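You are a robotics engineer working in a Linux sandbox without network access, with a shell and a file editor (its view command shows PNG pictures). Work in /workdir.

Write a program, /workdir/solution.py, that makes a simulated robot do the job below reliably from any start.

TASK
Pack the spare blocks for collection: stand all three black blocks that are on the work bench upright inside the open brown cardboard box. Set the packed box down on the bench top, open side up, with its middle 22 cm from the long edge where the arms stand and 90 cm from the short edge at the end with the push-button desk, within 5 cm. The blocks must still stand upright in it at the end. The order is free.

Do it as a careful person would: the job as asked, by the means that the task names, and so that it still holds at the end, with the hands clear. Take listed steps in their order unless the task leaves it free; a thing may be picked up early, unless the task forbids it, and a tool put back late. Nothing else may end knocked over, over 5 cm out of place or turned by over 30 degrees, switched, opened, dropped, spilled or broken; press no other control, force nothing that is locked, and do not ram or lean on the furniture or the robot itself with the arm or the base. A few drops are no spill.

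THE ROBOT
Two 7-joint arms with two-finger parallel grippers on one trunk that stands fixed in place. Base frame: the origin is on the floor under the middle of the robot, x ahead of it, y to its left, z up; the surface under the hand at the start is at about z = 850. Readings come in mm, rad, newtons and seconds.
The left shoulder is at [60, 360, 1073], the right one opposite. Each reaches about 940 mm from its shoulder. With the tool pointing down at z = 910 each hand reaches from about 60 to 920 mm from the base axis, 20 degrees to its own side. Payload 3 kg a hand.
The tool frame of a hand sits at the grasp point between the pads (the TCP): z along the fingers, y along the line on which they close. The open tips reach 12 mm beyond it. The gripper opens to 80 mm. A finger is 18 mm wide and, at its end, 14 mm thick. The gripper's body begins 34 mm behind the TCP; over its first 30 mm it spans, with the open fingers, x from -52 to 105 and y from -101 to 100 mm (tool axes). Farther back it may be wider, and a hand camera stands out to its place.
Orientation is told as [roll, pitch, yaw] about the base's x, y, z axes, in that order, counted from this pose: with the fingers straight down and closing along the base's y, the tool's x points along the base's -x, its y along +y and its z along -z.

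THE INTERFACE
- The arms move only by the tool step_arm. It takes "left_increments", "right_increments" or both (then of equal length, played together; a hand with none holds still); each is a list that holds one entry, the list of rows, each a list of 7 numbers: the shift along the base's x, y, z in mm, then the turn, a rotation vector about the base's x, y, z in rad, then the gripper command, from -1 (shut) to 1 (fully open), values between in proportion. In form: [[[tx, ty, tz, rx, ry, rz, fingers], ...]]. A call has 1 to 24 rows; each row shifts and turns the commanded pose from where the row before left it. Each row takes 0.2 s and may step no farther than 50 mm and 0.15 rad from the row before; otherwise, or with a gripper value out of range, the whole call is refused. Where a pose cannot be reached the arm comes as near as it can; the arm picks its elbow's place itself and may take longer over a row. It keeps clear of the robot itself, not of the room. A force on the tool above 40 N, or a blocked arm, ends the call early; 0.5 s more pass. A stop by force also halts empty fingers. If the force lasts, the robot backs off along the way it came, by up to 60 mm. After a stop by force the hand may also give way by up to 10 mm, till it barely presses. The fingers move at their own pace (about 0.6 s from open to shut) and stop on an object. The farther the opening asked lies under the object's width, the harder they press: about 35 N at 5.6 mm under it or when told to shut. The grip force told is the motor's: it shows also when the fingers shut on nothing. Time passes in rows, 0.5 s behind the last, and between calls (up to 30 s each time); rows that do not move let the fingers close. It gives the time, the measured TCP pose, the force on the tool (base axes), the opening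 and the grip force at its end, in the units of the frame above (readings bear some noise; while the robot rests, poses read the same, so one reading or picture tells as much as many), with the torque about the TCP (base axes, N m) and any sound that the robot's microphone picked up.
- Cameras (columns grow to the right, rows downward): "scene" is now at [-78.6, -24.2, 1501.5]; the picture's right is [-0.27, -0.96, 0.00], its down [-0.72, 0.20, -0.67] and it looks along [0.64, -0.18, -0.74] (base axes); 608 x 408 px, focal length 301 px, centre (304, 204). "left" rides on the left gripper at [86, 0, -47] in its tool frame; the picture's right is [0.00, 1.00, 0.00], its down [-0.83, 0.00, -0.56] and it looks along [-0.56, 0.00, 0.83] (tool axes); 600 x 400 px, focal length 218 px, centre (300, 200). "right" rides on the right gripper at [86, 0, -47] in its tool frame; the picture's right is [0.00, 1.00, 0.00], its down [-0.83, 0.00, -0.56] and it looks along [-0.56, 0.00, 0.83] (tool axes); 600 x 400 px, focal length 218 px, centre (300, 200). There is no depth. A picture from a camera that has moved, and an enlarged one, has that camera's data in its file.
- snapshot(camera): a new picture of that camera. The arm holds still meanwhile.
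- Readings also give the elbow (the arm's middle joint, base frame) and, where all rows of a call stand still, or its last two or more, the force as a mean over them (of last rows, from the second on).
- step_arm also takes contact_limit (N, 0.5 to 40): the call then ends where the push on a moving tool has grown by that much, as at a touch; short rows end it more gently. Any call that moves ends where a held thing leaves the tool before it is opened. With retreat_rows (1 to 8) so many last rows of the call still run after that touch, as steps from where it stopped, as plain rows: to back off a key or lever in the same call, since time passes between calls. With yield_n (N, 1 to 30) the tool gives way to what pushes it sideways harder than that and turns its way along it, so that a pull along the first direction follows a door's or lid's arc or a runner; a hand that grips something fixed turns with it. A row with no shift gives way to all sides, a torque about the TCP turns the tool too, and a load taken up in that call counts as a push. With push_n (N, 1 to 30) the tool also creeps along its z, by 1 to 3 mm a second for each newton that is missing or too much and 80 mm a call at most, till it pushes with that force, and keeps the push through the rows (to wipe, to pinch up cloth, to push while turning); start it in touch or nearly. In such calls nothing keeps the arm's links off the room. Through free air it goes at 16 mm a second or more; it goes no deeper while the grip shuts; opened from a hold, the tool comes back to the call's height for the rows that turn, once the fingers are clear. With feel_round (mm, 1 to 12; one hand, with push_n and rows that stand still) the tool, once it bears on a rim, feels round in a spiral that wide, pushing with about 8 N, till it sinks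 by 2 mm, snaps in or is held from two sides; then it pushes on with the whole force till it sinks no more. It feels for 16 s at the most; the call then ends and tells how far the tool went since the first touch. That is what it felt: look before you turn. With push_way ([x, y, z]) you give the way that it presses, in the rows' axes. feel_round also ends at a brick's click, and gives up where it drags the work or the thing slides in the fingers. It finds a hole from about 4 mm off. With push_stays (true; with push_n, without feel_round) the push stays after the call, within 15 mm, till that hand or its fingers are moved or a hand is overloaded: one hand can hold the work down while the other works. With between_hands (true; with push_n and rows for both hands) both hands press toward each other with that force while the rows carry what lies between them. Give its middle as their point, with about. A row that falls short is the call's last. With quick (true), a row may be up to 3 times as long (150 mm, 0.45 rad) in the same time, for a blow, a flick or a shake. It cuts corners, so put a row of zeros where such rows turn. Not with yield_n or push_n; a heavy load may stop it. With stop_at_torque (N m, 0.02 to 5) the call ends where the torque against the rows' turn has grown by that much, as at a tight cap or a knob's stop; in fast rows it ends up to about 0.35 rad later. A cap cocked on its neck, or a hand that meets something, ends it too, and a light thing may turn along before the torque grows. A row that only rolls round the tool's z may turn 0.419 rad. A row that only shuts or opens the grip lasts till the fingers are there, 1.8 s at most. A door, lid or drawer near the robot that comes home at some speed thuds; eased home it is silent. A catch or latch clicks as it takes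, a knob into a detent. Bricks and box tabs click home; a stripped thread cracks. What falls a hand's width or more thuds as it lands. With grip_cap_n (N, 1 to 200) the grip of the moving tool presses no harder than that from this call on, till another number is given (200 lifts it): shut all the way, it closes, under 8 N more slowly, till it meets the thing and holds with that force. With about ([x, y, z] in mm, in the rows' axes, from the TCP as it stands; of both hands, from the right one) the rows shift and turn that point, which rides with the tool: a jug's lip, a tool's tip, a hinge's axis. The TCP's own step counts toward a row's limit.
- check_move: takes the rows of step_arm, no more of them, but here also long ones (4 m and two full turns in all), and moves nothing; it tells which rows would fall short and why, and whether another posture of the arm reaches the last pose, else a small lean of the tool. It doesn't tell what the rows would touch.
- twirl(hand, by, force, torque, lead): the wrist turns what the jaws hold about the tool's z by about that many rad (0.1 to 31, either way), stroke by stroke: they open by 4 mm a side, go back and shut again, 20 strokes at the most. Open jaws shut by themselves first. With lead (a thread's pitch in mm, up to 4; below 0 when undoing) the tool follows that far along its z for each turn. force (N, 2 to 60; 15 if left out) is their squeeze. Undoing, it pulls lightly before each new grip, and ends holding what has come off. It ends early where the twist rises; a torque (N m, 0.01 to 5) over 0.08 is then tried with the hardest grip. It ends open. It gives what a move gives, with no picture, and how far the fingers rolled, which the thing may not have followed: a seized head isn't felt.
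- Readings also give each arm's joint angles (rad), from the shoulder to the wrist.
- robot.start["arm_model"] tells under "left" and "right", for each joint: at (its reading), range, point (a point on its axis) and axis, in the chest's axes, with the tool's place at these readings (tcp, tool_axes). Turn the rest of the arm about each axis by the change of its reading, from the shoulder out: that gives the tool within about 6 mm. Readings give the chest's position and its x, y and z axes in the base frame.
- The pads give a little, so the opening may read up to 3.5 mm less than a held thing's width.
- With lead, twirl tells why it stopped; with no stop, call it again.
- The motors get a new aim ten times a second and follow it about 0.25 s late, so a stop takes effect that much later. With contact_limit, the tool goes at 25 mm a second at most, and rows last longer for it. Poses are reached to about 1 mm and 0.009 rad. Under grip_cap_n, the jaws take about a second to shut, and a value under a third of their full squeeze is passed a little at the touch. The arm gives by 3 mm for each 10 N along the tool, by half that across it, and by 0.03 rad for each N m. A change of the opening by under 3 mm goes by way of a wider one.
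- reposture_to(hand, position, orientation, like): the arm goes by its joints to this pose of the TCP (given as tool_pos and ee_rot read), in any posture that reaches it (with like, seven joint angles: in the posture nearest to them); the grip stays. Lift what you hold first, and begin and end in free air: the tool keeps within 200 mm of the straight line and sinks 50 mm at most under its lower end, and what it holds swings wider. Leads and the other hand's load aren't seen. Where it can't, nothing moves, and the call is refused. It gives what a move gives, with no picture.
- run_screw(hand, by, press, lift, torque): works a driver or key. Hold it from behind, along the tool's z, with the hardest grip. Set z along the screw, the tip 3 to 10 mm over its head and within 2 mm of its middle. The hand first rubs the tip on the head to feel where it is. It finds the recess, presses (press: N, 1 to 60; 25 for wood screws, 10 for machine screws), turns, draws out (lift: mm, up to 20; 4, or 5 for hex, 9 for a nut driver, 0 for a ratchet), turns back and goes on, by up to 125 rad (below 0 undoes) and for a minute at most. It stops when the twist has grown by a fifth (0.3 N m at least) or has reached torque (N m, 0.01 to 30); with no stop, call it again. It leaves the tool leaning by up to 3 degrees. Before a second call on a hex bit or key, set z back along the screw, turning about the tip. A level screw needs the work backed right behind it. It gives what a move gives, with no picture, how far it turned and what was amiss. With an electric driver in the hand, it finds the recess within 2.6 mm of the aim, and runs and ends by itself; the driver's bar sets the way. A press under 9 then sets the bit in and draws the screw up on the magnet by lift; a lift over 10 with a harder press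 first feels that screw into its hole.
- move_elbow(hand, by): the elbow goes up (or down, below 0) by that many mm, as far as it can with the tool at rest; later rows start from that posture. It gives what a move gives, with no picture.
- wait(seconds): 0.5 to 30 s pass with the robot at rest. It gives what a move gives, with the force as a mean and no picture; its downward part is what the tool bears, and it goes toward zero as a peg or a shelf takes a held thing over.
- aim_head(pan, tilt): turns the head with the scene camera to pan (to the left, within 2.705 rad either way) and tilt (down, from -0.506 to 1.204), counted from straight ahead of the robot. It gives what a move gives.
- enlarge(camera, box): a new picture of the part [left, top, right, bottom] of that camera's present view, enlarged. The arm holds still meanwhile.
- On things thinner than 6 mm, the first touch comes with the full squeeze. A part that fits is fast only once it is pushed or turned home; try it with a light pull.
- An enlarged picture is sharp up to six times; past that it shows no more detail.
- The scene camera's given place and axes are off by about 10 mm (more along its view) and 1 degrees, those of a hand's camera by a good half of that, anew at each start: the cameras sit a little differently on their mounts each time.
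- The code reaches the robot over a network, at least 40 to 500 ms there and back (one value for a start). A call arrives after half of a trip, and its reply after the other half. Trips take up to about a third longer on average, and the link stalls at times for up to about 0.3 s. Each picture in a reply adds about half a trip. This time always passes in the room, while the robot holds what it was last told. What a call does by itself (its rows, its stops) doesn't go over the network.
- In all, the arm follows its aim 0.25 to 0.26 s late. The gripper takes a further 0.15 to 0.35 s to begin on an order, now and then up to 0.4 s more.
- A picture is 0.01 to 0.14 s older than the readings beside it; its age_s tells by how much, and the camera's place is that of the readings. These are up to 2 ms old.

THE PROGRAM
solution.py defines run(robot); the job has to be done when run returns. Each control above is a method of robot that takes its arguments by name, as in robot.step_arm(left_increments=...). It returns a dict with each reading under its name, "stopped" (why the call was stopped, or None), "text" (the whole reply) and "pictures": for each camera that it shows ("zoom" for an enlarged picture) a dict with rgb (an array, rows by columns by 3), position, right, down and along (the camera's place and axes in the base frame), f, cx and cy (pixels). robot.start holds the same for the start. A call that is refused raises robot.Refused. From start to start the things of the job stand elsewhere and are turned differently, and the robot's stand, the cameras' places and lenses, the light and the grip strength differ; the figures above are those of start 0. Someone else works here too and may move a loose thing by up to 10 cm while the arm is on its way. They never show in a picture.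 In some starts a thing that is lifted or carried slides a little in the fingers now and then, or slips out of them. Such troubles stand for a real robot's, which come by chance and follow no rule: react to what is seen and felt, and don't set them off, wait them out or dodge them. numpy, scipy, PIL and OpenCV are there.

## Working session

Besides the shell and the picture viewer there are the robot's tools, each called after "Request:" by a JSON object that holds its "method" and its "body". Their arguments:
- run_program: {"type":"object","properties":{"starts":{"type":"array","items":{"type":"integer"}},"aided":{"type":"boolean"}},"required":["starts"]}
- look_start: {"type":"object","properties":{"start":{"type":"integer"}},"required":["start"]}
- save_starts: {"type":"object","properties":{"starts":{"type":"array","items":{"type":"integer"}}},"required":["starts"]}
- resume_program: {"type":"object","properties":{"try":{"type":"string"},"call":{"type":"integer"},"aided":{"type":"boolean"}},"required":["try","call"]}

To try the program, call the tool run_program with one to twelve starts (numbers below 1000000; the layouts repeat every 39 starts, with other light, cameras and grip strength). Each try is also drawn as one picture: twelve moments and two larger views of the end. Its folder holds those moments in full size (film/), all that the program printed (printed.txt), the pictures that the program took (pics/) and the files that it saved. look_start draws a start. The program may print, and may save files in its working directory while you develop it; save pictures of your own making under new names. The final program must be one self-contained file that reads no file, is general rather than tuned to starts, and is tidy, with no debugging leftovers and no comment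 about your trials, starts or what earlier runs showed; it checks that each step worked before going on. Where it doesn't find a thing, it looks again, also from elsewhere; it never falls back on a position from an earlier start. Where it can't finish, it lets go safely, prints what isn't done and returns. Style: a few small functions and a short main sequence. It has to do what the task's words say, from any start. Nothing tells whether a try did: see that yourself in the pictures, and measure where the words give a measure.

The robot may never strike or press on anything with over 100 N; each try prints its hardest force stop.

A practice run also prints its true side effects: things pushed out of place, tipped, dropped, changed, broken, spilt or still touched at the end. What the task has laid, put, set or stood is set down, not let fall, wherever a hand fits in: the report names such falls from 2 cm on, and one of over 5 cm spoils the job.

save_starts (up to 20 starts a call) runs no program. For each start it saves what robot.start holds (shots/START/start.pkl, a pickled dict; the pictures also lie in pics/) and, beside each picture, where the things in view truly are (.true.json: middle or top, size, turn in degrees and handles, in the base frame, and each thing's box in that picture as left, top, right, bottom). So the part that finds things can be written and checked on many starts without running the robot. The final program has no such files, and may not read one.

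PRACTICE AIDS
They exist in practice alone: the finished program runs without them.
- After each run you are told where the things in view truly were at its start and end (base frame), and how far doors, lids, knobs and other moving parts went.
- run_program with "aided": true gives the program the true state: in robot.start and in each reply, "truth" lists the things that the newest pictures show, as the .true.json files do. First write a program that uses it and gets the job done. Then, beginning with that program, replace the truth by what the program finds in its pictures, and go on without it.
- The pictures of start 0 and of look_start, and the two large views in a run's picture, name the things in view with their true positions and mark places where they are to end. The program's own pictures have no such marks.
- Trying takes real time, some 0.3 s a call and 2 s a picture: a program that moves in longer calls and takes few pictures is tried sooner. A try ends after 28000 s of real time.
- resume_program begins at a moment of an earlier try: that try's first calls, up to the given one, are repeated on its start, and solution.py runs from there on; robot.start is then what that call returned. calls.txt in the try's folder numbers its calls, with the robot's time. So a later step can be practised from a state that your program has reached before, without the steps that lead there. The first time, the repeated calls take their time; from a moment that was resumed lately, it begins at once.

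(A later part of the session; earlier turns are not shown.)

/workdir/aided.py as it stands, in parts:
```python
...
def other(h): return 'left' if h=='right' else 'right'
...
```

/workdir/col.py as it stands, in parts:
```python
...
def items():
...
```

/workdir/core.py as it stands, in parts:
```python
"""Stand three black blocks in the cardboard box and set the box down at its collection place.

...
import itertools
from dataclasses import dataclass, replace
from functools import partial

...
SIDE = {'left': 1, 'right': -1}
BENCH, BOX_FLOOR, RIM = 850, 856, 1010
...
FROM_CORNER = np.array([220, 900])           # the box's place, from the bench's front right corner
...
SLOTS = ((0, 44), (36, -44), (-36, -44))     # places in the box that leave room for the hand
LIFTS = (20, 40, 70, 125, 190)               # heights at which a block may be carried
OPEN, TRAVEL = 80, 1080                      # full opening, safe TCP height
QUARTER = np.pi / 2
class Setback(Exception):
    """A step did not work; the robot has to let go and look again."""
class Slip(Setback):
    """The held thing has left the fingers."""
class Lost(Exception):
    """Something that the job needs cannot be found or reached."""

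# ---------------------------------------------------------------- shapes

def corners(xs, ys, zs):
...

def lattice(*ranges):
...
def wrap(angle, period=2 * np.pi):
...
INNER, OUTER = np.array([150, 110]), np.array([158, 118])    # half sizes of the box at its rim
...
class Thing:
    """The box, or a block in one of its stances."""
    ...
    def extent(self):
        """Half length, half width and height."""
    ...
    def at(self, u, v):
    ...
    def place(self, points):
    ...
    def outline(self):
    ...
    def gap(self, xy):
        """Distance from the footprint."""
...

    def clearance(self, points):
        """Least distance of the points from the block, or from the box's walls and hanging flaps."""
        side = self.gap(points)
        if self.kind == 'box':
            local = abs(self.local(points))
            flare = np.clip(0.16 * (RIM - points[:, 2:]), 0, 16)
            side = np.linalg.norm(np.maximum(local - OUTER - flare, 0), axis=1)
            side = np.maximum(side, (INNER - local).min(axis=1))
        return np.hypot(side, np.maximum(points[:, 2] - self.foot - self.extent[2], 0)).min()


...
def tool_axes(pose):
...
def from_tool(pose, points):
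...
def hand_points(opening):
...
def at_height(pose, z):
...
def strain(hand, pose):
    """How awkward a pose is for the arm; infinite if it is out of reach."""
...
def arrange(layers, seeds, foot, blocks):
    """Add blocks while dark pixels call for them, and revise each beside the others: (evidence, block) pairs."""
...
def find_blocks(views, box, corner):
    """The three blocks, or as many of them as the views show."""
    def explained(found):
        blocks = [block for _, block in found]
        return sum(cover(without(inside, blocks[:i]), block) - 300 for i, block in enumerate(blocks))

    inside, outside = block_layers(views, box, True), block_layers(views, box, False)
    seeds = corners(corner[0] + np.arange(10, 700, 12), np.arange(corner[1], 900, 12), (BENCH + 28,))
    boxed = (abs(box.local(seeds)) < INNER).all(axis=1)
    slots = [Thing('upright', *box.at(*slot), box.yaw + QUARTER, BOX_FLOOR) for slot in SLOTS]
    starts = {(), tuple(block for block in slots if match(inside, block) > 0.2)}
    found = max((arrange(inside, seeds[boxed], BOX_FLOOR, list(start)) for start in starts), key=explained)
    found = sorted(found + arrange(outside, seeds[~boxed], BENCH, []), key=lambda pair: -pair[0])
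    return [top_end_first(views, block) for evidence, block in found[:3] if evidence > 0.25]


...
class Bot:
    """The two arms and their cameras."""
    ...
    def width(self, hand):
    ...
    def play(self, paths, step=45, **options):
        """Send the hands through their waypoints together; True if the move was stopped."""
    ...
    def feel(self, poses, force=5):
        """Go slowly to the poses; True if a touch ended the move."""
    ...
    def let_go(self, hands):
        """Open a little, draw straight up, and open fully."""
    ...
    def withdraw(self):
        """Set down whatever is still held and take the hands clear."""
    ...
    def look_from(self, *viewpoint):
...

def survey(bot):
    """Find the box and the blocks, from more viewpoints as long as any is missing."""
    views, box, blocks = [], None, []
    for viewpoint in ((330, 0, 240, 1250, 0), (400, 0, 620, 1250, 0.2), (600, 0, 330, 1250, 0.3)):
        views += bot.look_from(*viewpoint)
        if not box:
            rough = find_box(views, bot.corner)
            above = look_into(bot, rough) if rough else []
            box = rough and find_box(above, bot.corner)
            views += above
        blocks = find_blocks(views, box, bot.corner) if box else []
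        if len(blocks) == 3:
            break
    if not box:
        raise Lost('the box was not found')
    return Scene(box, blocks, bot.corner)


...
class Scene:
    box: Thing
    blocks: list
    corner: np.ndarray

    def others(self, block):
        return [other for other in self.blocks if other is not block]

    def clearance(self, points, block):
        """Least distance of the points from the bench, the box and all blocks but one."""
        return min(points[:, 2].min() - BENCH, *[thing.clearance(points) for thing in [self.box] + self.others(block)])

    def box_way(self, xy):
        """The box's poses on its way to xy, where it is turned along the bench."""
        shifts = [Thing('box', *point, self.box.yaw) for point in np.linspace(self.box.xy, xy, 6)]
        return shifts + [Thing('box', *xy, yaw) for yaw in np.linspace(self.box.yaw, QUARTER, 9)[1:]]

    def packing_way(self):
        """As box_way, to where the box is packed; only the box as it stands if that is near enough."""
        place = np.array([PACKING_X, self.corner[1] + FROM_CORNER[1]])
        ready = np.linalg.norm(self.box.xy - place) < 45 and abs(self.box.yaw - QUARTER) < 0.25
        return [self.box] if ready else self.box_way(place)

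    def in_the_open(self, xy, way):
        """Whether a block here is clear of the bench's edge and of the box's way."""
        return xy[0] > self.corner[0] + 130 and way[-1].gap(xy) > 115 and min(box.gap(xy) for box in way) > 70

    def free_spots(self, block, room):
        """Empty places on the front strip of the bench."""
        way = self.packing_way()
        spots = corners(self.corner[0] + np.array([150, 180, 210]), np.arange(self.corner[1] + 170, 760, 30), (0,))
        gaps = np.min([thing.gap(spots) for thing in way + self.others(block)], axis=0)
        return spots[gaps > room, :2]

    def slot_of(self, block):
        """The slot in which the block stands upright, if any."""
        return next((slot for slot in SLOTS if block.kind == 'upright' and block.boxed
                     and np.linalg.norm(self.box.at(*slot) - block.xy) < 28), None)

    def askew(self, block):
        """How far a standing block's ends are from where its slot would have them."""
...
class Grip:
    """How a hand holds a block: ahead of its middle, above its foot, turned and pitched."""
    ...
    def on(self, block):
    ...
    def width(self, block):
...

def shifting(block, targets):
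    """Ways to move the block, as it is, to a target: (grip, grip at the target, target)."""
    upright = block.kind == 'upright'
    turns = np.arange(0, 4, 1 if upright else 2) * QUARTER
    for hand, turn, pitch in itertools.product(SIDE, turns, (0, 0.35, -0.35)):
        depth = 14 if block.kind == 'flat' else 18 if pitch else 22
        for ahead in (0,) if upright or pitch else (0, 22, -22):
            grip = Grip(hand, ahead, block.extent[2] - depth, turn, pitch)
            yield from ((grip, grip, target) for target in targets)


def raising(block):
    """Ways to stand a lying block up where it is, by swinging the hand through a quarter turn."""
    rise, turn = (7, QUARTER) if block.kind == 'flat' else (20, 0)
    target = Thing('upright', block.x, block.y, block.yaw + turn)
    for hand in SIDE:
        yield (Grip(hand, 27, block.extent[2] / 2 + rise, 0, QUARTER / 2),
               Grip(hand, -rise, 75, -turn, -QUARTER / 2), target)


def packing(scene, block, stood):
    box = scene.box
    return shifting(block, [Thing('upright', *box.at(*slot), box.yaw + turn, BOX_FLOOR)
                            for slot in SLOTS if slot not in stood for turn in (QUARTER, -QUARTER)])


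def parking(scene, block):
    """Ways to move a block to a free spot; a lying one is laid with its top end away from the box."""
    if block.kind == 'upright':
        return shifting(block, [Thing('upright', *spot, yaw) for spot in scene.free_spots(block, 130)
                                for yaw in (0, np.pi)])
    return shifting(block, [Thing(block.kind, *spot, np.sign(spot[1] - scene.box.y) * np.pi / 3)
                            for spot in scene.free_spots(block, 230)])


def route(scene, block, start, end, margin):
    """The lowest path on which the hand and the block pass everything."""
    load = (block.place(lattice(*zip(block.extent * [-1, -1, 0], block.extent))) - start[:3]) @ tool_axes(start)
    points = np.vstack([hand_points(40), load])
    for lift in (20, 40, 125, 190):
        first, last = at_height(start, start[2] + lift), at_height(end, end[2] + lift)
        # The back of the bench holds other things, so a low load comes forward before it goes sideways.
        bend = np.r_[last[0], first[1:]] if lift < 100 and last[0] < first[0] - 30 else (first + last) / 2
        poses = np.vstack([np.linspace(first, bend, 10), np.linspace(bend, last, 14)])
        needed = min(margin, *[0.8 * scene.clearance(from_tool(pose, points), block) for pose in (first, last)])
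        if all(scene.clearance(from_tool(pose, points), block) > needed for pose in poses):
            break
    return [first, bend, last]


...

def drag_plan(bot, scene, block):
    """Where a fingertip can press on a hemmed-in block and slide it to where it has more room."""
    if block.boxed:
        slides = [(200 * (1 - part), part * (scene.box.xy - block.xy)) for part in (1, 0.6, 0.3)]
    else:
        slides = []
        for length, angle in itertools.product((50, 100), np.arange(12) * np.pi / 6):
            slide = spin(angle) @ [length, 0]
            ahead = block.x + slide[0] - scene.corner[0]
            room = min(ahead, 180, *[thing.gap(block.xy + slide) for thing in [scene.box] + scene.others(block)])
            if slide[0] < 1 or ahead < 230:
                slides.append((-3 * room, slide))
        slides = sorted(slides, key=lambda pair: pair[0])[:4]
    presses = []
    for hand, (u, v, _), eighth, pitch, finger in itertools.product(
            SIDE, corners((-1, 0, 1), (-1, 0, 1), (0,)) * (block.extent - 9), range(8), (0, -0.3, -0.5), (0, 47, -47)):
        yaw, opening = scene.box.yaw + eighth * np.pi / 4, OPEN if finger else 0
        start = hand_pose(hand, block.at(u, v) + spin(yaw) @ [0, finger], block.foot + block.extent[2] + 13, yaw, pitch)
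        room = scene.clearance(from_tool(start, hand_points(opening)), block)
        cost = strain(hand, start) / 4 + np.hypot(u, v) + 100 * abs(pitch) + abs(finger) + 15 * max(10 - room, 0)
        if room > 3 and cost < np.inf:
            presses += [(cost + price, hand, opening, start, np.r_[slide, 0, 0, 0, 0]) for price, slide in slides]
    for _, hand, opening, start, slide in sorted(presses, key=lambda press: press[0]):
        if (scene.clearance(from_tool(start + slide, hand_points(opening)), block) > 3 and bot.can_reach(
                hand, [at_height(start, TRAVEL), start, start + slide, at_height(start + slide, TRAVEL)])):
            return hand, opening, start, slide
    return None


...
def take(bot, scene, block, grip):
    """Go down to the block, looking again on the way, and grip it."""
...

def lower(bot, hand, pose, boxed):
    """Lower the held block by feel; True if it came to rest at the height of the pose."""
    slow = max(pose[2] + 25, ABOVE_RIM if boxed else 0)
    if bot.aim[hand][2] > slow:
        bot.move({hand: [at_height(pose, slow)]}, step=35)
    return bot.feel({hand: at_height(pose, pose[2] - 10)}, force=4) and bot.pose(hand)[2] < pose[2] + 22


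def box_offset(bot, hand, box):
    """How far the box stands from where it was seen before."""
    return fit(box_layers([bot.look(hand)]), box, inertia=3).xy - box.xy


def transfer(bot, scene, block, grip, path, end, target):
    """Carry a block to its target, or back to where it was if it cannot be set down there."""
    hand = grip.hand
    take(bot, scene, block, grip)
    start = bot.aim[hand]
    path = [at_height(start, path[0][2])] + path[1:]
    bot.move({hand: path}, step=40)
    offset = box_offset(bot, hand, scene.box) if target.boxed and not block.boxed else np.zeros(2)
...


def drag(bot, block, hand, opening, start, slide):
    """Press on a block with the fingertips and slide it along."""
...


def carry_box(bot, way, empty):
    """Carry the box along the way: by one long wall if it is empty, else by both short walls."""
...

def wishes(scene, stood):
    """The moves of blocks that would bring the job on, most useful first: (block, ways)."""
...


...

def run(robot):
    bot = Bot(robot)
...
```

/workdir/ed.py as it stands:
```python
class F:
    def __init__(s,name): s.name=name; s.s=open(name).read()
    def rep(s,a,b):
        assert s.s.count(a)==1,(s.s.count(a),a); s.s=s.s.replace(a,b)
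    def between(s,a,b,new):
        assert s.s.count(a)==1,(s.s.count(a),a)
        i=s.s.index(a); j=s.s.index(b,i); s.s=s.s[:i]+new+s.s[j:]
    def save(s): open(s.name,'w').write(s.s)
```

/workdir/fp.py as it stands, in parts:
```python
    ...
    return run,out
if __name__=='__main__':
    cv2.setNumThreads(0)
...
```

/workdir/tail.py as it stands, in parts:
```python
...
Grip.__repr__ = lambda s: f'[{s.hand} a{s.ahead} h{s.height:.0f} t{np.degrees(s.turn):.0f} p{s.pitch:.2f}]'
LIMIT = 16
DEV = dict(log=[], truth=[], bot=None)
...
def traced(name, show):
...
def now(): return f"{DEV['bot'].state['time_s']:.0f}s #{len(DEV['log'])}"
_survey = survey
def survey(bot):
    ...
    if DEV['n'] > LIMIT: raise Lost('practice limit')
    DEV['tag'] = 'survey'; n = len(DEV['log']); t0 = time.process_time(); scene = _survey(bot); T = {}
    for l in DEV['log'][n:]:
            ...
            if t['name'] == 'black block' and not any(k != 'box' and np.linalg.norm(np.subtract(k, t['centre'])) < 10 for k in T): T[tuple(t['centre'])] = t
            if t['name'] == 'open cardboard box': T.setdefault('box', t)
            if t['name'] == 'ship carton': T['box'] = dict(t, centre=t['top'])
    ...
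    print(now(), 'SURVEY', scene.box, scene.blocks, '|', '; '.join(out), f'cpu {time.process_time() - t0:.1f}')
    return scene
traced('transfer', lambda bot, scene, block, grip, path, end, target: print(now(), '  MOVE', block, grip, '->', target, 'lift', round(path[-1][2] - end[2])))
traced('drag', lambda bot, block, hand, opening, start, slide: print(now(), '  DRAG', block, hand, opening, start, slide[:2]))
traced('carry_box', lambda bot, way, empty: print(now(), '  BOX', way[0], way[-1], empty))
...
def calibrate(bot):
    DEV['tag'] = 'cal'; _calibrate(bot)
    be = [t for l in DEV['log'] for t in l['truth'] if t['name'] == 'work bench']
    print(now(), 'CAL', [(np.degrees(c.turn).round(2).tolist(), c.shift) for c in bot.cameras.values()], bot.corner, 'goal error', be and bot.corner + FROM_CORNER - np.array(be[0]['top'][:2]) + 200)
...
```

View /workdir/v/a.png

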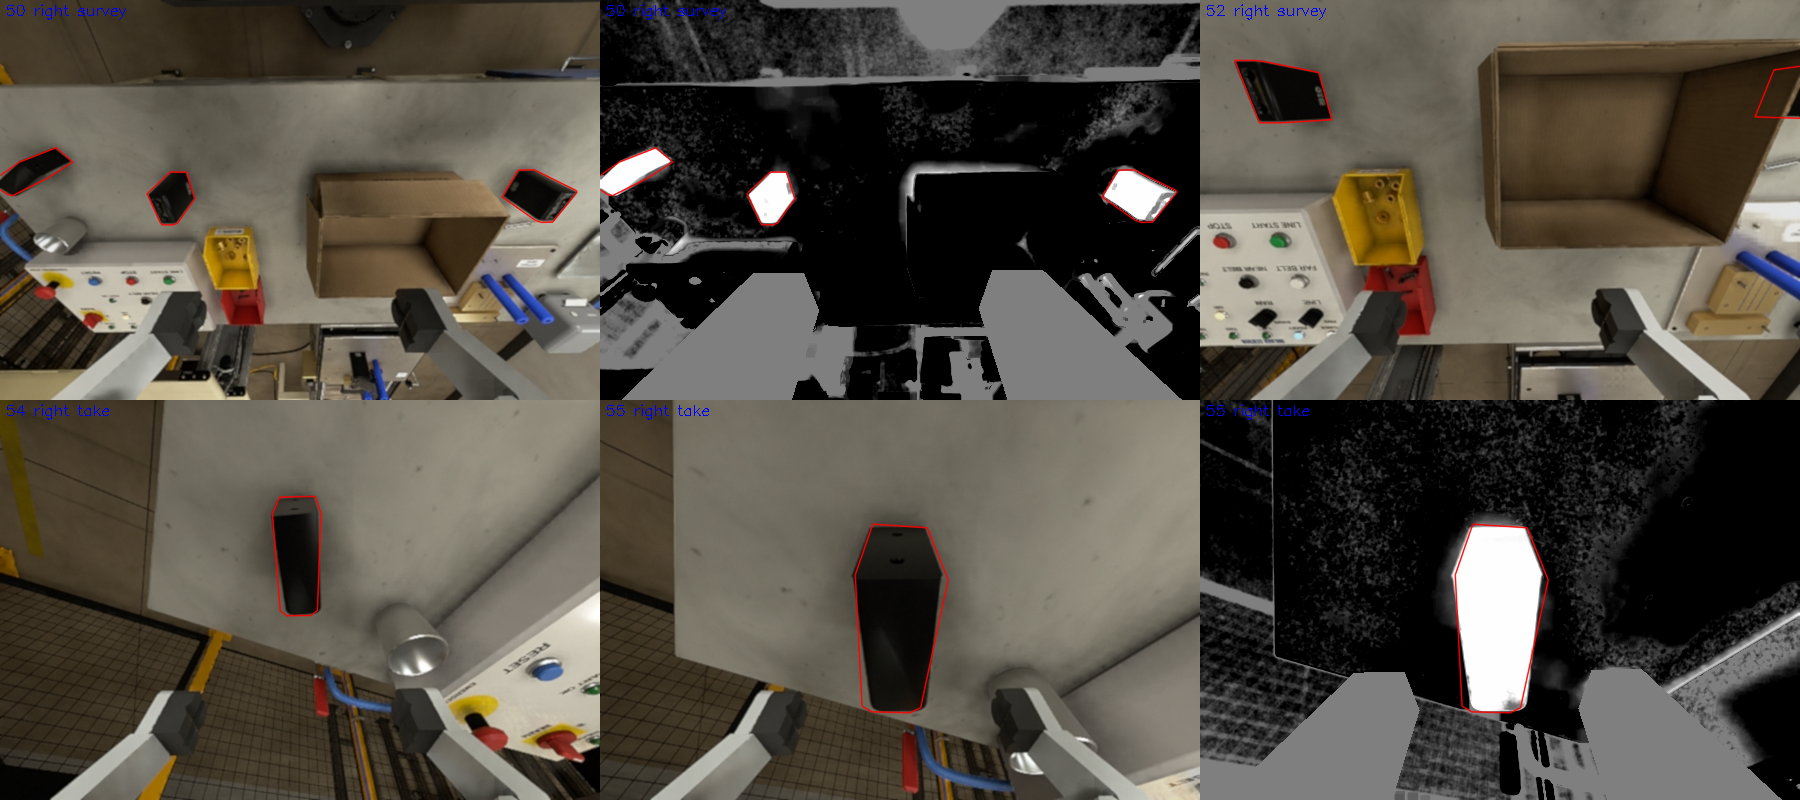

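```bash
cd /workdir && cat > t.py <<'E'
from ed import F
f=F('core.py')
f.rep("    found = sorted(found + arrange(outside, seeds[~boxed], BENCH, []), key=lambda pair: -pair[0])\n",
"    found += arrange(outside, seeds[~boxed & (seeds[:, 0] < corner[0] + 580)], BENCH, [])\n    found.sort(key=lambda pair: -pair[0])\n")
f.between("def survey(bot):","        views += bot.look_from(*viewpoint)",'''def survey(bot, thorough):
    """Find the box and the blocks, from more viewpoints as long as any is missing."""
    views, box, blocks = [], None, []
    for viewpoint in ((330, 0, 240, 1250, 0), (400, 0, 620, 1250, 0.2), (600, 0, 330, 1250, 0.3)):
''')
f.rep("        if len(blocks) == 3:\n","        if len(blocks) == 3 and not thorough:\n")
f.between("    def free_spots(self, block, room):","    def slot_of",'''    def free_spots(self, block, room):
        """Other places on the front strip of the bench that leave this much room around them."""
        spots = self.corner + corners((150, 180), np.arange(250, 1600, 35), (0,))[:, :2]
        gaps = np.min([thing.gap(spots) for thing in self.packing_way() + self.others(block)], axis=0)
        return spots[(gaps > room) & (np.linalg.norm(spots - block.xy, axis=1) > 50)]

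''')
f.rep("else 18 if pitch else 22","else 18 if pitch else 23")
f.between("def raising(block):","def packing",'''def raising(scene, block):
    """Ways to stand a lying block up where it is, by swinging the hand through a quarter turn."""
    rise, turn = (3, QUARTER) if block.kind == 'flat' else (20, 0)
    target = Thing('upright', block.x, block.y, block.yaw + turn)
    for hand in SIDE:
        yield (Grip(hand, 25, block.extent[2] / 2 + rise, 0, QUARTER / 2),
               Grip(hand, -rise, 48 + 25, -turn, -QUARTER / 2), target)


''')
f.between("def packing(scene, block, stood):","def parking",'''def packing(scene, block):
    """Ways to stand an upright block in a slot that no other block has been given."""
    box, taken = scene.box, scene.stood - {scene.slot_of(block)}
    return shifting(block, [Thing('upright', *box.at(*slot), box.yaw + turn, BOX_FLOOR)
                            for slot in SLOTS if slot not in taken for turn in (QUARTER, -QUARTER)])


''')
f.between("def route(scene, block, start, end, margin):","def drag_plan",'''def route(scene, block, start, end, stays):
    """The lowest path on which the hand and the block pass everything, and its price."""
    def room(first, last):
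        return scene.clearance(np.vstack([from_tool(pose, points) for pose in np.linspace(first, last, 9)]), block)

    def leg(first, last):
        for lift in LIFTS:
            up = [0, 0, lift, 0, 0, 0]
            if lift == LIFTS[-1] or room(first + up, last + up) > margin:
                return lift * (1 + np.linalg.norm((last - first)[:2]) / 100), [first + up, last + up]

    load = (block.place(lattice(*zip(block.extent * [-1, -1, 0], block.extent))) - start[:3]) @ tool_axes(start)
    points = np.vstack([hand_points(40), load])
    margin = min(14, *[0.8 * room(pose, pose) for pose in (start + [0, 0, 20, 0, 0, 0], end + [0, 0, 20, 0, 0, 0])])
    if not stays:
        return 0, [at_height(start, start[2] + LIFTS[-1]), at_height(end, end[2] + LIFTS[-1])]
    options = [leg(start, end)] if start[0] < scene.corner[0] + 240 or block.boxed else []
    # The back of the bench holds other things, so a block goes sideways along the front strip.
    for lane in () if block.boxed else scene.corner[0] + np.array([110, 170, 225]):
        stops = [start, np.r_[lane, start[1:]], np.r_[lane, end[1:]], end]
        prices, paths = zip(*map(leg, stops, stops[1:]))
        options.append((sum(prices), sum(paths, [])))
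    return min(options, key=lambda option: option[0])


def plan(bot, scene, block, ways, shuffle):
    """The easiest of the ways that is clear and in reach; None if there is none."""
    @cache
    def effort(grip):
        pose = grip.on(block)
        room = scene.clearance(from_tool(pose, hand_points(OPEN)), block)
        if room < 3:
            return np.inf
        return (strain(grip.hand, pose) + 600 * abs(grip.pitch) + 8 * grip.width(block) + 3 * abs(grip.ahead)
                + 60 * max(14 - room, 0) + shuffle * np.random.rand())

    queue, refused = [], []
    for grip, last_grip, target in ways:
        if effort(grip) < np.inf:
            start, end = grip.on(block), last_grip.on(target)
            cost = effort(grip) + strain(grip.hand, end) + np.linalg.norm((end - start) * [1, 1, 0, 0, 0, 100])
            heapq.heappush(queue, Move(cost, block, grip, target, end))
    while queue and queue[0].cost < np.inf:
        move = heapq.heappop(queue)
        grip, start, end = move.grip, move.grip.on(block), move.end
        if refused.count(grip) > 2:
            continue
        if not move.path:
            points = from_tool(end, hand_points(min(grip.width(block) + 10, OPEN)))
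            if scene.clearance(np.vstack([points, move.target.outline() + [0, 0, 9]]), block) > 4:
                price, path = route(scene, block, start, end, block.boxed == move.target.boxed)
                heapq.heappush(queue, replace(move, cost=move.cost + price, path=path))
        elif bot.can_reach(grip.hand, [at_height(start, TRAVEL), start, *move.path, end, at_height(end, TRAVEL)]):
            return move
        else:
            refused.append(grip)
    return None


''')
f.rep("from functools import partial","from functools import cache, partial")
f.rep("from dataclasses import dataclass, replace","from dataclasses import dataclass, field, replace")
f.rep("def shifting(block, targets):",'''@dataclass(order=True)
class Move:
    """A block's move to its target, where the hand ends in the given pose."""
    cost: float
    block: Thing = field(compare=False)
    grip: Grip = field(compare=False)
    target: Thing = field(compare=False)
    end: np.ndarray = field(compare=False)
    path: list = field(compare=False, default=None)


def shifting(block, targets):''')
f.rep("""    corner: np.ndarray

    def others""","""    corner: np.ndarray
    stood: set = None                        # the slots in which the robot has set a block down

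    def others""")
f.between("def lower(bot, hand, pose, boxed):","def box_offset",'''def lower(bot, hand, pose, boxed):
    """Lower the held block by feel; True if it came to rest at the height of the pose."""
    slow = pose[2] + (115 if boxed else 25)
    if bot.aim[hand][2] > slow:
        bot.move({hand: [at_height(pose, slow)]}, step=25)
    return bot.feel({hand: at_height(pose, pose[2] - 10)}, force=4) and bot.pose(hand)[2] < pose[2] + 22


''')
f.between("def transfer(","def drag(",'''def transfer(bot, scene, move):
    """Carry a block to its target, or back to where it was if it cannot be set down there."""
    hand, block, target = move.grip.hand, move.block, move.target
    take(bot, scene, block, move.grip)
    start = bot.aim[hand]
    path = [at_height(start, move.path[0][2])] + move.path[1:]
    bot.move({hand: path}, step=40)
    offset = box_offset(bot, hand, scene.box) if target.boxed and not block.boxed else np.zeros(2)
    if np.linalg.norm(offset) > 12 or not lower(bot, hand, move.end, target.boxed):
        bot.move({hand: path[::-1]}, step=40)
        lower(bot, hand, start, block.boxed)
        bot.let_go([hand])
        raise Setback('the place for the block was not free')
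    bot.let_go([hand])


''')
f.between("def wishes(scene, stood):","def run(robot)",'''def wishes(scene):
    """What would bring the job on, most useful first: a kind of move, and the blocks that it is for."""
    way = scene.packing_way()
    inside = [block for block in scene.blocks if block.boxed]
    fallen = [block for block in inside if scene.slot_of(block) not in scene.stood]
    outside = [block for block in scene.blocks if not block.boxed]
    stray = [block for block in outside if not scene.in_the_open(block.xy, way)]
    lying = [block for block in outside if block.kind != 'upright']
    if fallen:
        return [(packing, [block for block in fallen if block.kind == 'upright']), (parking, fallen), (parking, inside)]
    if len(way) > 1:
        return [(parking, stray)]
    ready = [block for block in outside if block not in lying + stray]
    return [(packing, ready), (raising, [block for block in lying if block not in stray]), (parking, lying + stray),
            (packing, [block for block in inside if ready and scene.askew(block) > 10])]


def move_a_block(bot, scene, misses):
    """Make the first wished move that can be made, else drag a block free; False if none is wished."""
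    wished = []
    for kind, blocks in wishes(scene):
        wished += blocks
        moves = [plan(bot, scene, block, kind(scene, block), 300 * misses) for block in blocks if misses % 3 < 2]
        if any(moves):
            move = min(filter(None, moves))
            scene.stood.discard(scene.slot_of(move.block))
            transfer(bot, scene, move)
            scene.stood.update({scene.slot_of(move.target)} - {None})
            return True
    for block in wished:
        press = drag_plan(bot, scene, block)
        if press:
            drag(bot, block, *press)
            return True
    if wished:
        raise Setback('no hand can get at a block')
    return False


def pack_and_deliver(bot):
    """Look and act until the packed box stands at its place; return the number of blocks in it."""
    goal = bot.corner + FROM_CORNER
    stood, delivered, misses = set(), False, 0
    for _ in range(60):
        try:
            scene = replace(survey(bot, thorough=misses > 1), stood=stood)
            stood &= {scene.slot_of(block) for block in scene.blocks}
            packed = len(stood) == len(scene.blocks) > 0
            if packed and delivered and np.linalg.norm(scene.box.xy - goal) < 20:
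                return len(stood)
            delivered = False
            if packed:
                carry_box(bot, scene.box_way(goal), empty=False)
                delivered = True
            elif not scene.blocks:
                raise Lost('no block was found')
            elif not move_a_block(bot, scene, misses):
                carry_box(bot, scene.packing_way(), empty=not any(block.boxed for block in scene.blocks))
            misses = 0
        except Setback as setback:
            print(f'Looking again: {setback}.')
            bot.withdraw()
            misses += not isinstance(setback, Slip)
            if misses > 8:
                break
    raise Lost('the blocks are not all packed, or the box is not at its place')


''')
f.save()
f=F('tail.py')
f.rep("def survey(bot):","def survey(bot, thorough):")
f.rep("scene = _survey(bot)","scene = _survey(bot, thorough)")
f.between("traced('transfer'","traced('drag'","""traced('transfer', lambda bot, scene, m: print(now(), '  MOVE', m.block, m.grip, '->', m.target, 'lifts', [round(p[2] - m.end[2]) for p in m.path[::2]], 'lane', round(m.path[1][0] - scene.corner[0]), f'cpu {time.process_time() - DEV["cpu"]:.1f}'))
""")
f.rep("    return scene\n","    DEV['cpu'] = time.process_time()\n    return scene\n")
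f.save()
E
python t.py
cat > simplan.py <<'E'
# offline: play the planner on the true layouts with a fake reach check
import json,glob,sys
from rep import *
class B:
    def can_reach(s,hand,path): return all(strain(hand,p)<np.inf for p in path)
def layout(s):
    T={}
    for f in glob.glob(f'shots/{s}/**/*.true.json',recursive=True):
        J=json.load(open(f)); J=J if isinstance(J,list) else [v for v in J.values() if isinstance(v,list)][0]
        for t in J: T[t['name'],tuple(t.get('centre',t.get('top',[0])))]=t
    be=[t for (k,_),t in T.items() if k=='work bench']
    if not be: return
    c=np.array(be[0]['top'][:2])-[420,1100]
    bl=[Thing('upright',*p[:2],np.radians(t['yaw'])) for (k,p),t in T.items() if k=='black block' and p[0]-c[0]<800]
    bx=[Thing('box',*p[:2],QUARTER+wrap(np.radians(t['yaw'])-QUARTER,np.pi)) for (k,p),t in T.items() if k=='open cardboard box']
    return Scene(bx[0],bl,c,set())
if __name__=='__main__':
  for s in map(int,sys.argv[1:]):
    sc=layout(s)
    if not sc: continue
    line=f'{s}:'
    for _ in range(12):
        t0=time.process_time(); done=False
        for kind,blocks in wishes(sc):
            ms=[plan(B(),sc,b,kind(sc,b),0) for b in blocks]
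            if any(ms):
                m=min(filter(None,ms)); sc.blocks=sc.others(m.block)+[m.target]; sc.stood|={sc.slot_of(m.target)}-{None}
                line+=f" {kind.__name__[:4]}{(m.block.xy-sc.corner).round()}>{(m.target.xy-sc.corner).round()}{[round(p[2]-m.end[2]) for p in m.path[::2]]}L{m.path[1][0]-sc.corner[0]:.0f}{'P' if m.grip.pitch else ''}{'W' if m.grip.width(m.block)>50 else ''} {time.process_time()-t0:.1f}s" if kind is parking else f" pack{'P' if m.grip.pitch else ''}{'W' if m.grip.width(m.block)>50 else ''}"; done=True; break
            elif blocks: line+=' STUCK'
        if not done:
            if len(sc.stood)==3: break
            sc.box=sc.packing_way()[-1]; line+=' BOX'
    print(line.replace('. ',',').replace(' .','').replace('.]',']'),flush=True)
E
OMP_NUM_THREADS=1 python simplan.py $(seq 0 25)
```

```text
0: park[  87,1167]>[ 180,1230][20]L180 24.4s park[ 45,946]>[ 150,1580][20]L150 3.8s BOX pack pack pack
1: park[ 139,1075]>[ 150,1195][20]L150 6.7s park[216,843]>[180,565][20]L180 4.0s park[ 42,997]>[ 180,1370][20, 70, 20]L225 18.0s BOX pack pack pack
2: park[165,685]>[180,565][20]L180 1.6s park[ 127,1020]>[ 180,1230][20]L180 2.5s park[ 31,786]>[150,320][20]L150 1.6s BOX pack pack pack
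3: park[  38,1195]>[ 180,1230][20]L180 1.3s park[109,990]>[180,565][20]L180 1.4s park[264,909]>[180,390][20, 125, 20]L225 6.0s BOX pack pack pack
4: park[ 56,959]>[ 180,1230][20]L180 7.2s park[137,748]>[180,425][125]L180 10.1s BOX pack pack pack
5: park[159,752]>[180,565][20]L180 1.7s park[194,983]>[ 180,1370][20]L180 0.9s BOX pack pack pack
8: park[ 218,1151]>[ 180,1230][20]L180 4.7s park[149,645]>[180,565][20]L180 21.6s park[ 64,868]>[150,285][20]L150W 15.4s BOX pack pack pack
9: park[ 220,1018]>[ 180,1265][20]L180 2.3s park[ 44,654]>[180,565][20]L180 1.0s park[ 60,961]>[ 150,1545][20]L150W 11.8s BOX pack pack pack
10: park[140,735]>[180,565][20]L180 1.2s park[128,991]>[ 180,1265][20]L180 0.8s park[  50,1099]>[ 150,1545][20]L150 1.3s BOX pack pack pack
12: park[116,696]>[150,425][125]L150 3.8s park[184,979]>[ 180,1265][20]L180PW 0.3s BOX pack pack pack
13: park[174,986]>[ 180,1230][20]L180 1.4s park[ 95,616]>[180,565][20]L180 1.1s park[ 86,752]>[150,390][125]L150 5.1s BOX pack pack pack
14: park[ 100,1144]>[ 180,1230][20]L180 10.8s park[169,827]>[180,565][20]L180 23.3s park[123,982]>[ 180,1475][20, 70, 20]L110 13.2s BOX pack pack pack
15: park[189,737]>[180,565][20]L180 0.9s park[ 292,1112]>[ 180,1230][20, 20, 20]L225 0.9s park[143,968]>[ 180,1405][125]L180 16.6s BOX pack pack pack
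16: park[ 95,576]>[150,565][20]L150 11.0s park[  87,1061]>[ 180,1230][20]L180 10.1s park[ 39,884]>[ 150,1545][20]L150 4.7s BOX pack pack pack
17: park[114,930]>[ 180,1265][20]L180 1.1s park[159,791]>[150,390][20]L150P 0.4s BOX pack pack pack
18: park[131,821]>[180,565][20]L180 1.2s park[ 139,1079]>[ 180,1545][20, 20, 20]L225 0.4s BOX pack pack pack
19: park[ 211,1120]>[ 180,1230][20]L180 2.4s park[114,709]>[150,530][20]L150 22.7s park[127,993]>[ 180,1405][125]L180 14.8s BOX pack pack pack
20: park[266,613]>[180,565][20, 20, 20]L225 2.8s park[  69,1096]>[ 150,1195][20]L150 34.6s park[ 84,831]>[180,390][125]L180 20.8s BOX pack pack pack
21: park[  43,1202]>[ 150,1265][20]L150 1.6s park[311,678]>[180,530][20, 20, 20]L225 0.8s park[ 74,903]>[150,355][125]L150 18.9s BOX pack pack pack
22: park[254,741]>[180,565][20, 20, 20]L225 1.6s park[ 71,991]>[ 180,1440][20]L180 1.1s BOX pack pack pack
23: park[ 86,538]>[180,460][20]L180 28.6s park[137,903]>[ 150,1195][20]L150W 37.1s park[ 63,760]>[150,285][125]L150 21.7s BOX pack pack pack
24: park[ 121,1089]>[ 180,1230][20]L180 6.5s park[ 38,763]>[180,565][20]L180 3.4s park[ 79,997]>[ 180,1405][125]L180 21.3s BOX pack pack pack
25: park[ 67,707]>[150,425][20]L150 0.9s park[248,915]>[ 180,1265][20, 20, 20]L225PW 0.4s BOX pack pack pack
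```

```bash
cd /workdir && cat > t.py <<'E'
from ed import F
f=F('core.py')
f.rep("LIFTS = (20, 40, 70, 125, 190)               # heights at which a block may be carried\n","")
f.between("    def clearance(self, points):\n","# -------",'''    def offsets(self, points):
        """How far the points are beside and above the block, or the box's walls and hanging flaps."""
        side = self.gap(points)
        if self.kind == 'box':
            local = abs(self.local(points))
            flare = np.clip(0.16 * (RIM - points[:, 2:]), 0, 16)
            side = np.linalg.norm(np.maximum(local - OUTER - flare, 0), axis=1)
            side = np.maximum(side, (INNER - local).min(axis=1))
        return side, points[:, 2] - self.foot - self.extent[2]


''')
f.between("    def clearance(self, points, block):","    def box_way",'''    def offsets(self, points, block):
        """How far the points are beside and above the box and all blocks but one."""
        return np.hstack([thing.offsets(points) for thing in [self.box] + self.others(block)])

    def clearance(self, points, block):
        """Least distance of the points from the bench, the box and all blocks but one."""
        return min(points[:, 2].min() - BENCH, np.linalg.norm(np.maximum(self.offsets(points, block), 0), axis=0).min())

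''')
f.between("    def in_the_open(self, xy, way):","    def slot_of",'''    def strays(self):
        """The blocks that are too near the bench's edge, the box's way or its packing place."""
        way = self.packing_way()
        return [block for block in self.blocks if not block.boxed and (
            block.x < self.corner[0] + 130 or way[-1].gap(block.xy) < 115 or min(box.gap(block.xy) for box in way) < 70)]

    def free_spots(self, block, room):
        """Other places on the front strip of the bench, with room around them and for the strays that follow."""
        way = self.packing_way()
        spots = self.corner + corners((150, 180), np.arange(250, 1600, 35), (0,))[:, :2]
        side = np.sign(spots[:, 1] - way[-1].y)
        queue = sum(side == np.sign(other.y - way[-1].y) for other in self.strays() if other is not block)
        gaps = [box.gap(spots) - 130 * queue for box in way] + [other.gap(spots) for other in self.others(block)]
        return spots[(np.min(gaps, axis=0) > room) & (np.linalg.norm(spots - block.xy, axis=1) > 50)]

''')
f.between("def route(scene, block, start, end, stays):","def plan(",'''def route(scene, move):
    """The lowest path on which the hand and the block pass everything, and its price."""
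    def swept(first, last):
        return np.vstack([from_tool(pose, points) for pose in np.linspace(first, last, 12)])

    def leg(first, last):
        passing = swept(first, last)
        side, above = scene.offsets(passing, block)
        lift = np.max(28 - above[side < margin], initial=block.foot + 20 - passing[:, 2].min())
        price = lift * (1 + np.linalg.norm((last - first)[:2]) / 100)
        return price, [at_height(pose, pose[2] + lift) for pose in (first, last)]

    block, start, end = move.block, move.grip.on(move.block), move.end
    load = (block.place(lattice(*zip(block.extent * [-1, -1, 0], block.extent))) - start[:3]) @ tool_axes(start)
    points = np.vstack([hand_points(40), load])
    side, above = scene.offsets(np.vstack([from_tool(pose, points) for pose in (start, end)]), block)
    margin = max(np.min(0.8 * side[above < 0], initial=14), 2)
    if block.boxed or move.target.boxed or block.kind != move.target.kind:
        return leg(start, end)
    # The back of the bench holds other things, so a block goes sideways along the front strip.
    options = [leg(start, end)] if block.x < scene.corner[0] + 240 else []
    for lane in scene.corner[0] + np.array([110, 225]):
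        stops = [start, np.r_[lane, start[1:]], np.r_[lane, end[1:]], end]
        prices, paths = zip(*map(leg, stops, stops[1:]))
        options.append((sum(prices), sum(paths, [])))
    return min(options, key=lambda option: option[0])


''')
f.rep("route(scene, block, start, end, block.boxed == move.target.boxed)","route(scene, move)")
f.rep("""    way = scene.packing_way()
    inside = [block""","""    inside = [block""")
f.rep("    stray = [block for block in outside if not scene.in_the_open(block.xy, way)]\n","    stray = scene.strays()\n")
f.rep("    if len(way) > 1:\n        return [(parking","    if len(scene.packing_way()) > 1:\n        return [(parking")
f.save()
E
python t.py; OMP_NUM_THREADS=1 python simplan.py $(seq 0 25)
```

```text
0: park[  87,1167]>[ 180,1370][20]L180 8.5s park[ 45,946]>[180,460][124]L180 6.0s BOX pack pack pack
1: park[216,843]>[180,565][20]L180 3.0s park[ 139,1075]>[ 180,1370][20]L180 5.1s park[ 42,997]>[ 150,1195][20]L150 0.1s BOX pack pack pack
2: park[ 127,1020]>[ 180,1230][20]L180 0.9s park[165,685]>[180,460][20]L180 0.9s park[ 31,786]>[150,285][124]L150 5.8s BOX pack pack pack
3: park[109,990]>[180,565][20]L180 0.8s park[  38,1195]>[ 180,1370][20]L180 0.8s park[264,909]>[180,390][20, 124, 20]L225 1.6s BOX pack pack pack
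4: park[ 56,959]>[ 180,1230][20]L180 4.4s park[137,748]>[180,425][124]L180 3.4s BOX pack pack pack
5: park[159,752]>[180,565][20]L180 1.1s park[194,983]>[ 180,1370][20]L180 0.7s BOX pack pack pack
8: park[ 218,1151]>[ 180,1230][20]L180 2.1s park[149,645]>[180,425][20]L180 9.0s park[ 64,868]>[150,600][20]L150 0.1s BOX pack pack pack
9: park[ 44,654]>[180,565][20]L180 1.8s park[ 220,1018]>[ 180,1370][20]L180 1.2s park[ 60,961]>[180,390][124]L180 6.5s BOX pack pack pack
10: park[140,735]>[180,565][20]L180 1.1s park[128,991]>[ 150,1370][20]L150 0.8s park[  50,1099]>[ 150,1545][124]L150 4.6s BOX pack pack pack
12: park[116,696]>[150,425][124]L150 2.3s park[184,979]>[ 180,1265][20]L180PW 0.2s BOX pack pack pack
13: park[174,986]>[ 180,1230][20]L180 1.3s park[ 95,616]>[150,425][20]L150 0.9s park[ 86,752]>[150,250][124]L150 3.7s BOX pack pack pack
14: park[169,827]>[180,565][20]L180 4.9s park[ 100,1144]>[ 150,1335][20]L150 4.4s park[123,982]>[ 180,1510][124]L180 6.0s BOX pack pack pack
15: park[189,737]>[180,565][20]L180 1.0s park[ 292,1112]>[ 180,1370][20, 20, 20]L225 0.6s park[143,968]>[ 180,1545][124]L180 7.1s BOX pack pack pack
16: park[ 95,576]>[180,425][20]L180 9.8s park[  87,1061]>[ 180,1230][20]L180 8.1s park[ 39,884]>[ 150,1580][20]L150 1.6s BOX pack pack pack
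17: park[114,930]>[ 180,1265][20]L180 0.7s park[159,791]>[150,390][20]L150P 0.3s BOX pack pack pack
18: park[131,821]>[180,565][20]L180 0.8s park[ 139,1079]>[ 180,1580][20, 20, 20]L225 0.4s BOX pack pack pack
19: park[ 211,1120]>[ 180,1370][20]L180 1.6s park[114,709]>[150,530][20]L150 6.2s park[127,993]>[ 180,1545][124]L180 5.0s BOX pack pack pack
20: park[  69,1096]>[ 150,1195][20]L150 1.1s park[266,613]>[180,425][20, 20, 20]L225 0.9s park[ 84,831]>[150,600][20]L150 0.1s BOX pack pack pack
21: park[311,678]>[180,530][20, 20, 20]L225 1.1s park[  43,1202]>[ 150,1370][20]L150 1.3s park[ 74,903]>[150,355][124]L150 4.4s BOX pack pack pack
22: park[254,741]>[180,565][20, 20, 20]L225 1.0s park[ 71,991]>[ 180,1440][20]L180 0.5s BOX pack pack pack
23: park[ 86,538]>[180,460][20]L180 5.6s park[137,903]>[ 150,1195][20]L150W 7.6s park[ 63,760]>[150,285][124]L150 7.6s BOX pack pack pack
24: park[ 121,1089]>[ 180,1335][20]L180 3.4s park[ 38,763]>[180,565][20]L180 1.3s park[ 79,997]>[ 180,1510][124]L180 7.4s BOX pack pack pack
25: park[ 67,707]>[150,425][20]L150 0.7s park[248,915]>[ 180,1265][20, 20, 20]L225PW 0.4s BOX pack pack pack
```

```bash
cd /workdir && cat > t.py <<'E'
from ed import F
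f=F('core.py')
f.rep("gaps = [box.gap(spots) - 130 * queue for box in way] + [other.gap(spots) for other in self.others(block)]",
"gaps = [box.gap(spots) - 160 * queue for box in way] + [other.gap(spots) + 30 for other in self.others(block)]")
f.rep("""        price = lift * (1 + np.linalg.norm((last - first)[:2]) / 100)
""","""        brink = max(scene.corner[0] + 110 - first[0], 0)
        price = lift * (1 + np.linalg.norm((last - first)[:2]) / 100 + brink / 20)
""")
f.save()
E
python t.py; OMP_NUM_THREADS=1 python simplan.py $(seq 0 25)
```

```text
0: park[  87,1167]>[ 180,1405][20]L180 11.1s park[ 45,946]>[ 180,1230][20]L180 0.4s BOX pack pack pack
1: park[216,843]>[180,565][20]L180 4.3s park[ 139,1075]>[ 180,1405][20]L180 5.9s park[ 42,997]>[ 150,1195][20]L150 0.4s BOX pack pack pack
2: park[ 127,1020]>[ 180,1230][20]L180 1.5s park[165,685]>[180,425][20]L180 1.1s park[ 31,786]>[180,565][20]L180 0.3s BOX pack pack pack
3: park[109,990]>[180,565][20]L180 1.0s park[  38,1195]>[ 180,1405][20]L180 1.7s park[264,909]>[ 180,1230][20, 20, 20]L225 0.4s BOX pack pack pack
4: park[ 56,959]>[ 180,1230][20]L180 4.7s park[137,748]>[180,460][124]L180 3.8s BOX pack pack pack
5: park[159,752]>[180,565][20]L180 0.8s park[194,983]>[ 150,1230][20]L150 0.5s BOX pack pack pack
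8: park[ 218,1151]>[ 180,1230][20]L180 2.4s park[149,645]>[180,390][20]L180 11.2s park[ 64,868]>[150,600][20]L150 0.6s BOX pack pack pack
9: park[ 220,1018]>[ 180,1405][20]L180 2.2s park[ 60,961]>[ 150,1230][20]L150 0.9s park[ 44,654]>[180,565][20]L180 0.8s BOX pack pack pack
10: park[140,735]>[180,565][20]L180 1.4s park[128,991]>[ 150,1405][20]L150 0.9s park[  50,1099]>[ 150,1230][20]L150 0.3s BOX pack pack pack
12: park[116,696]>[150,460][124]L150 2.1s park[184,979]>[ 180,1265][20]L180PW 0.2s BOX pack pack pack
13: park[174,986]>[ 180,1230][20]L180 1.0s park[ 95,616]>[150,390][20]L150 0.7s park[ 86,752]>[180,565][20]L180 0.2s BOX pack pack pack
14: park[169,827]>[180,565][20]L180 4.1s park[ 100,1144]>[ 150,1370][20]L150 4.9s park[123,982]>[ 180,1230][20]L180 0.2s BOX pack pack pack
15: park[189,737]>[180,565][20]L180 0.9s park[ 292,1112]>[ 180,1405][20, 20, 20]L225 0.8s park[143,968]>[ 180,1230][20]L180 0.2s BOX pack pack pack
16: park[ 95,576]>[180,390][20]L180 10.9s park[  87,1061]>[ 180,1230][20]L180 0.9s park[ 39,884]>[180,565][20]L180 0.4s BOX pack pack pack
17: park[114,930]>[ 180,1265][20]L180 0.9s park[159,791]>[150,460][20]L150P 0.4s BOX pack pack pack
18: park[131,821]>[180,565][20]L180 1.1s park[ 139,1079]>[ 180,1580][20, 20, 20]L225 0.7s BOX pack pack pack
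19: park[ 211,1120]>[ 180,1405][20]L180 1.4s park[127,993]>[ 180,1230][20]L180 0.8s park[114,709]>[150,530][20]L150 0.6s BOX pack pack pack
20: park[  69,1096]>[ 150,1195][20]L150 1.4s park[266,613]>[180,390][20, 20, 20]L225 1.3s park[ 84,831]>[150,600][20]L150 0.3s BOX pack pack pack
21: park[311,678]>[180,530][20, 20, 20]L225 1.5s park[  43,1202]>[ 150,1405][20]L150 2.0s park[ 74,903]>[ 180,1265][20]L180 0.4s BOX pack pack pack
22: park[254,741]>[180,565][20, 20, 20]L225 0.6s park[ 71,991]>[ 150,1195][20]L150 0.2s BOX pack pack pack
23: park[ 86,538]>[180,425][20]L180 6.9s park[ 63,760]>[150,600][20]L150P 0.5s park[137,903]>[ 150,1195][20]L150W 0.2s BOX pack pack pack
24: park[ 121,1089]>[ 180,1370][20]L180 4.1s park[ 79,997]>[ 180,1230][20]L180 0.9s park[ 38,763]>[180,565][20]L180 0.7s BOX pack pack pack
25: park[ 67,707]>[150,495][20]L150 1.0s park[248,915]>[ 180,1265][20, 20, 20]L225PW 0.3s BOX pack pack pack
```

```bash
cd /workdir && cat >> tail.py <<'E'
DROPS, CHANCE, NEAR, FAR = 3, 0.6, 0, 250
_transfer, _move = transfer, Bot.move
def transfer(bot, scene, m):
    DEV['drop'] = m.target.boxed and not m.block.boxed and DEV.get('drops', 0) < DROPS and np.random.rand() < CHANCE
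    try: _transfer(bot, scene, m)
    finally: DEV['drop'] = False
def move(self, paths, step=45):
    if DEV.get('drop') and self.holding:
        (hand, (a, b)), = paths.items(); n = np.linalg.norm((b - a)[:2]); d = np.random.uniform(NEAR, FAR)
        DEV['drops'] = DEV.get('drops', 0) + 1; at = lambda s: b + (a - b) * np.clip(s / n, 0, 1)
        self.play({hand: [a, at(d + 60)]}, 40); self.holding = []; self.opening[hand] = 70
        self.play({hand: [at(d - 60), at(d - 60) + [0, 0, 1, 0, 0, 0]]}, 40); print(now(), f'  INJECTED {d:.0f}'); raise Slip('injected')
    _move(self, paths, step)
Bot.move = move
E
sed -i 's/^LIMIT = 16/LIMIT = 28/' tail.py; cat core.py tail.py > solution.py; python -c "import solution"
```

```text
(no output)
```

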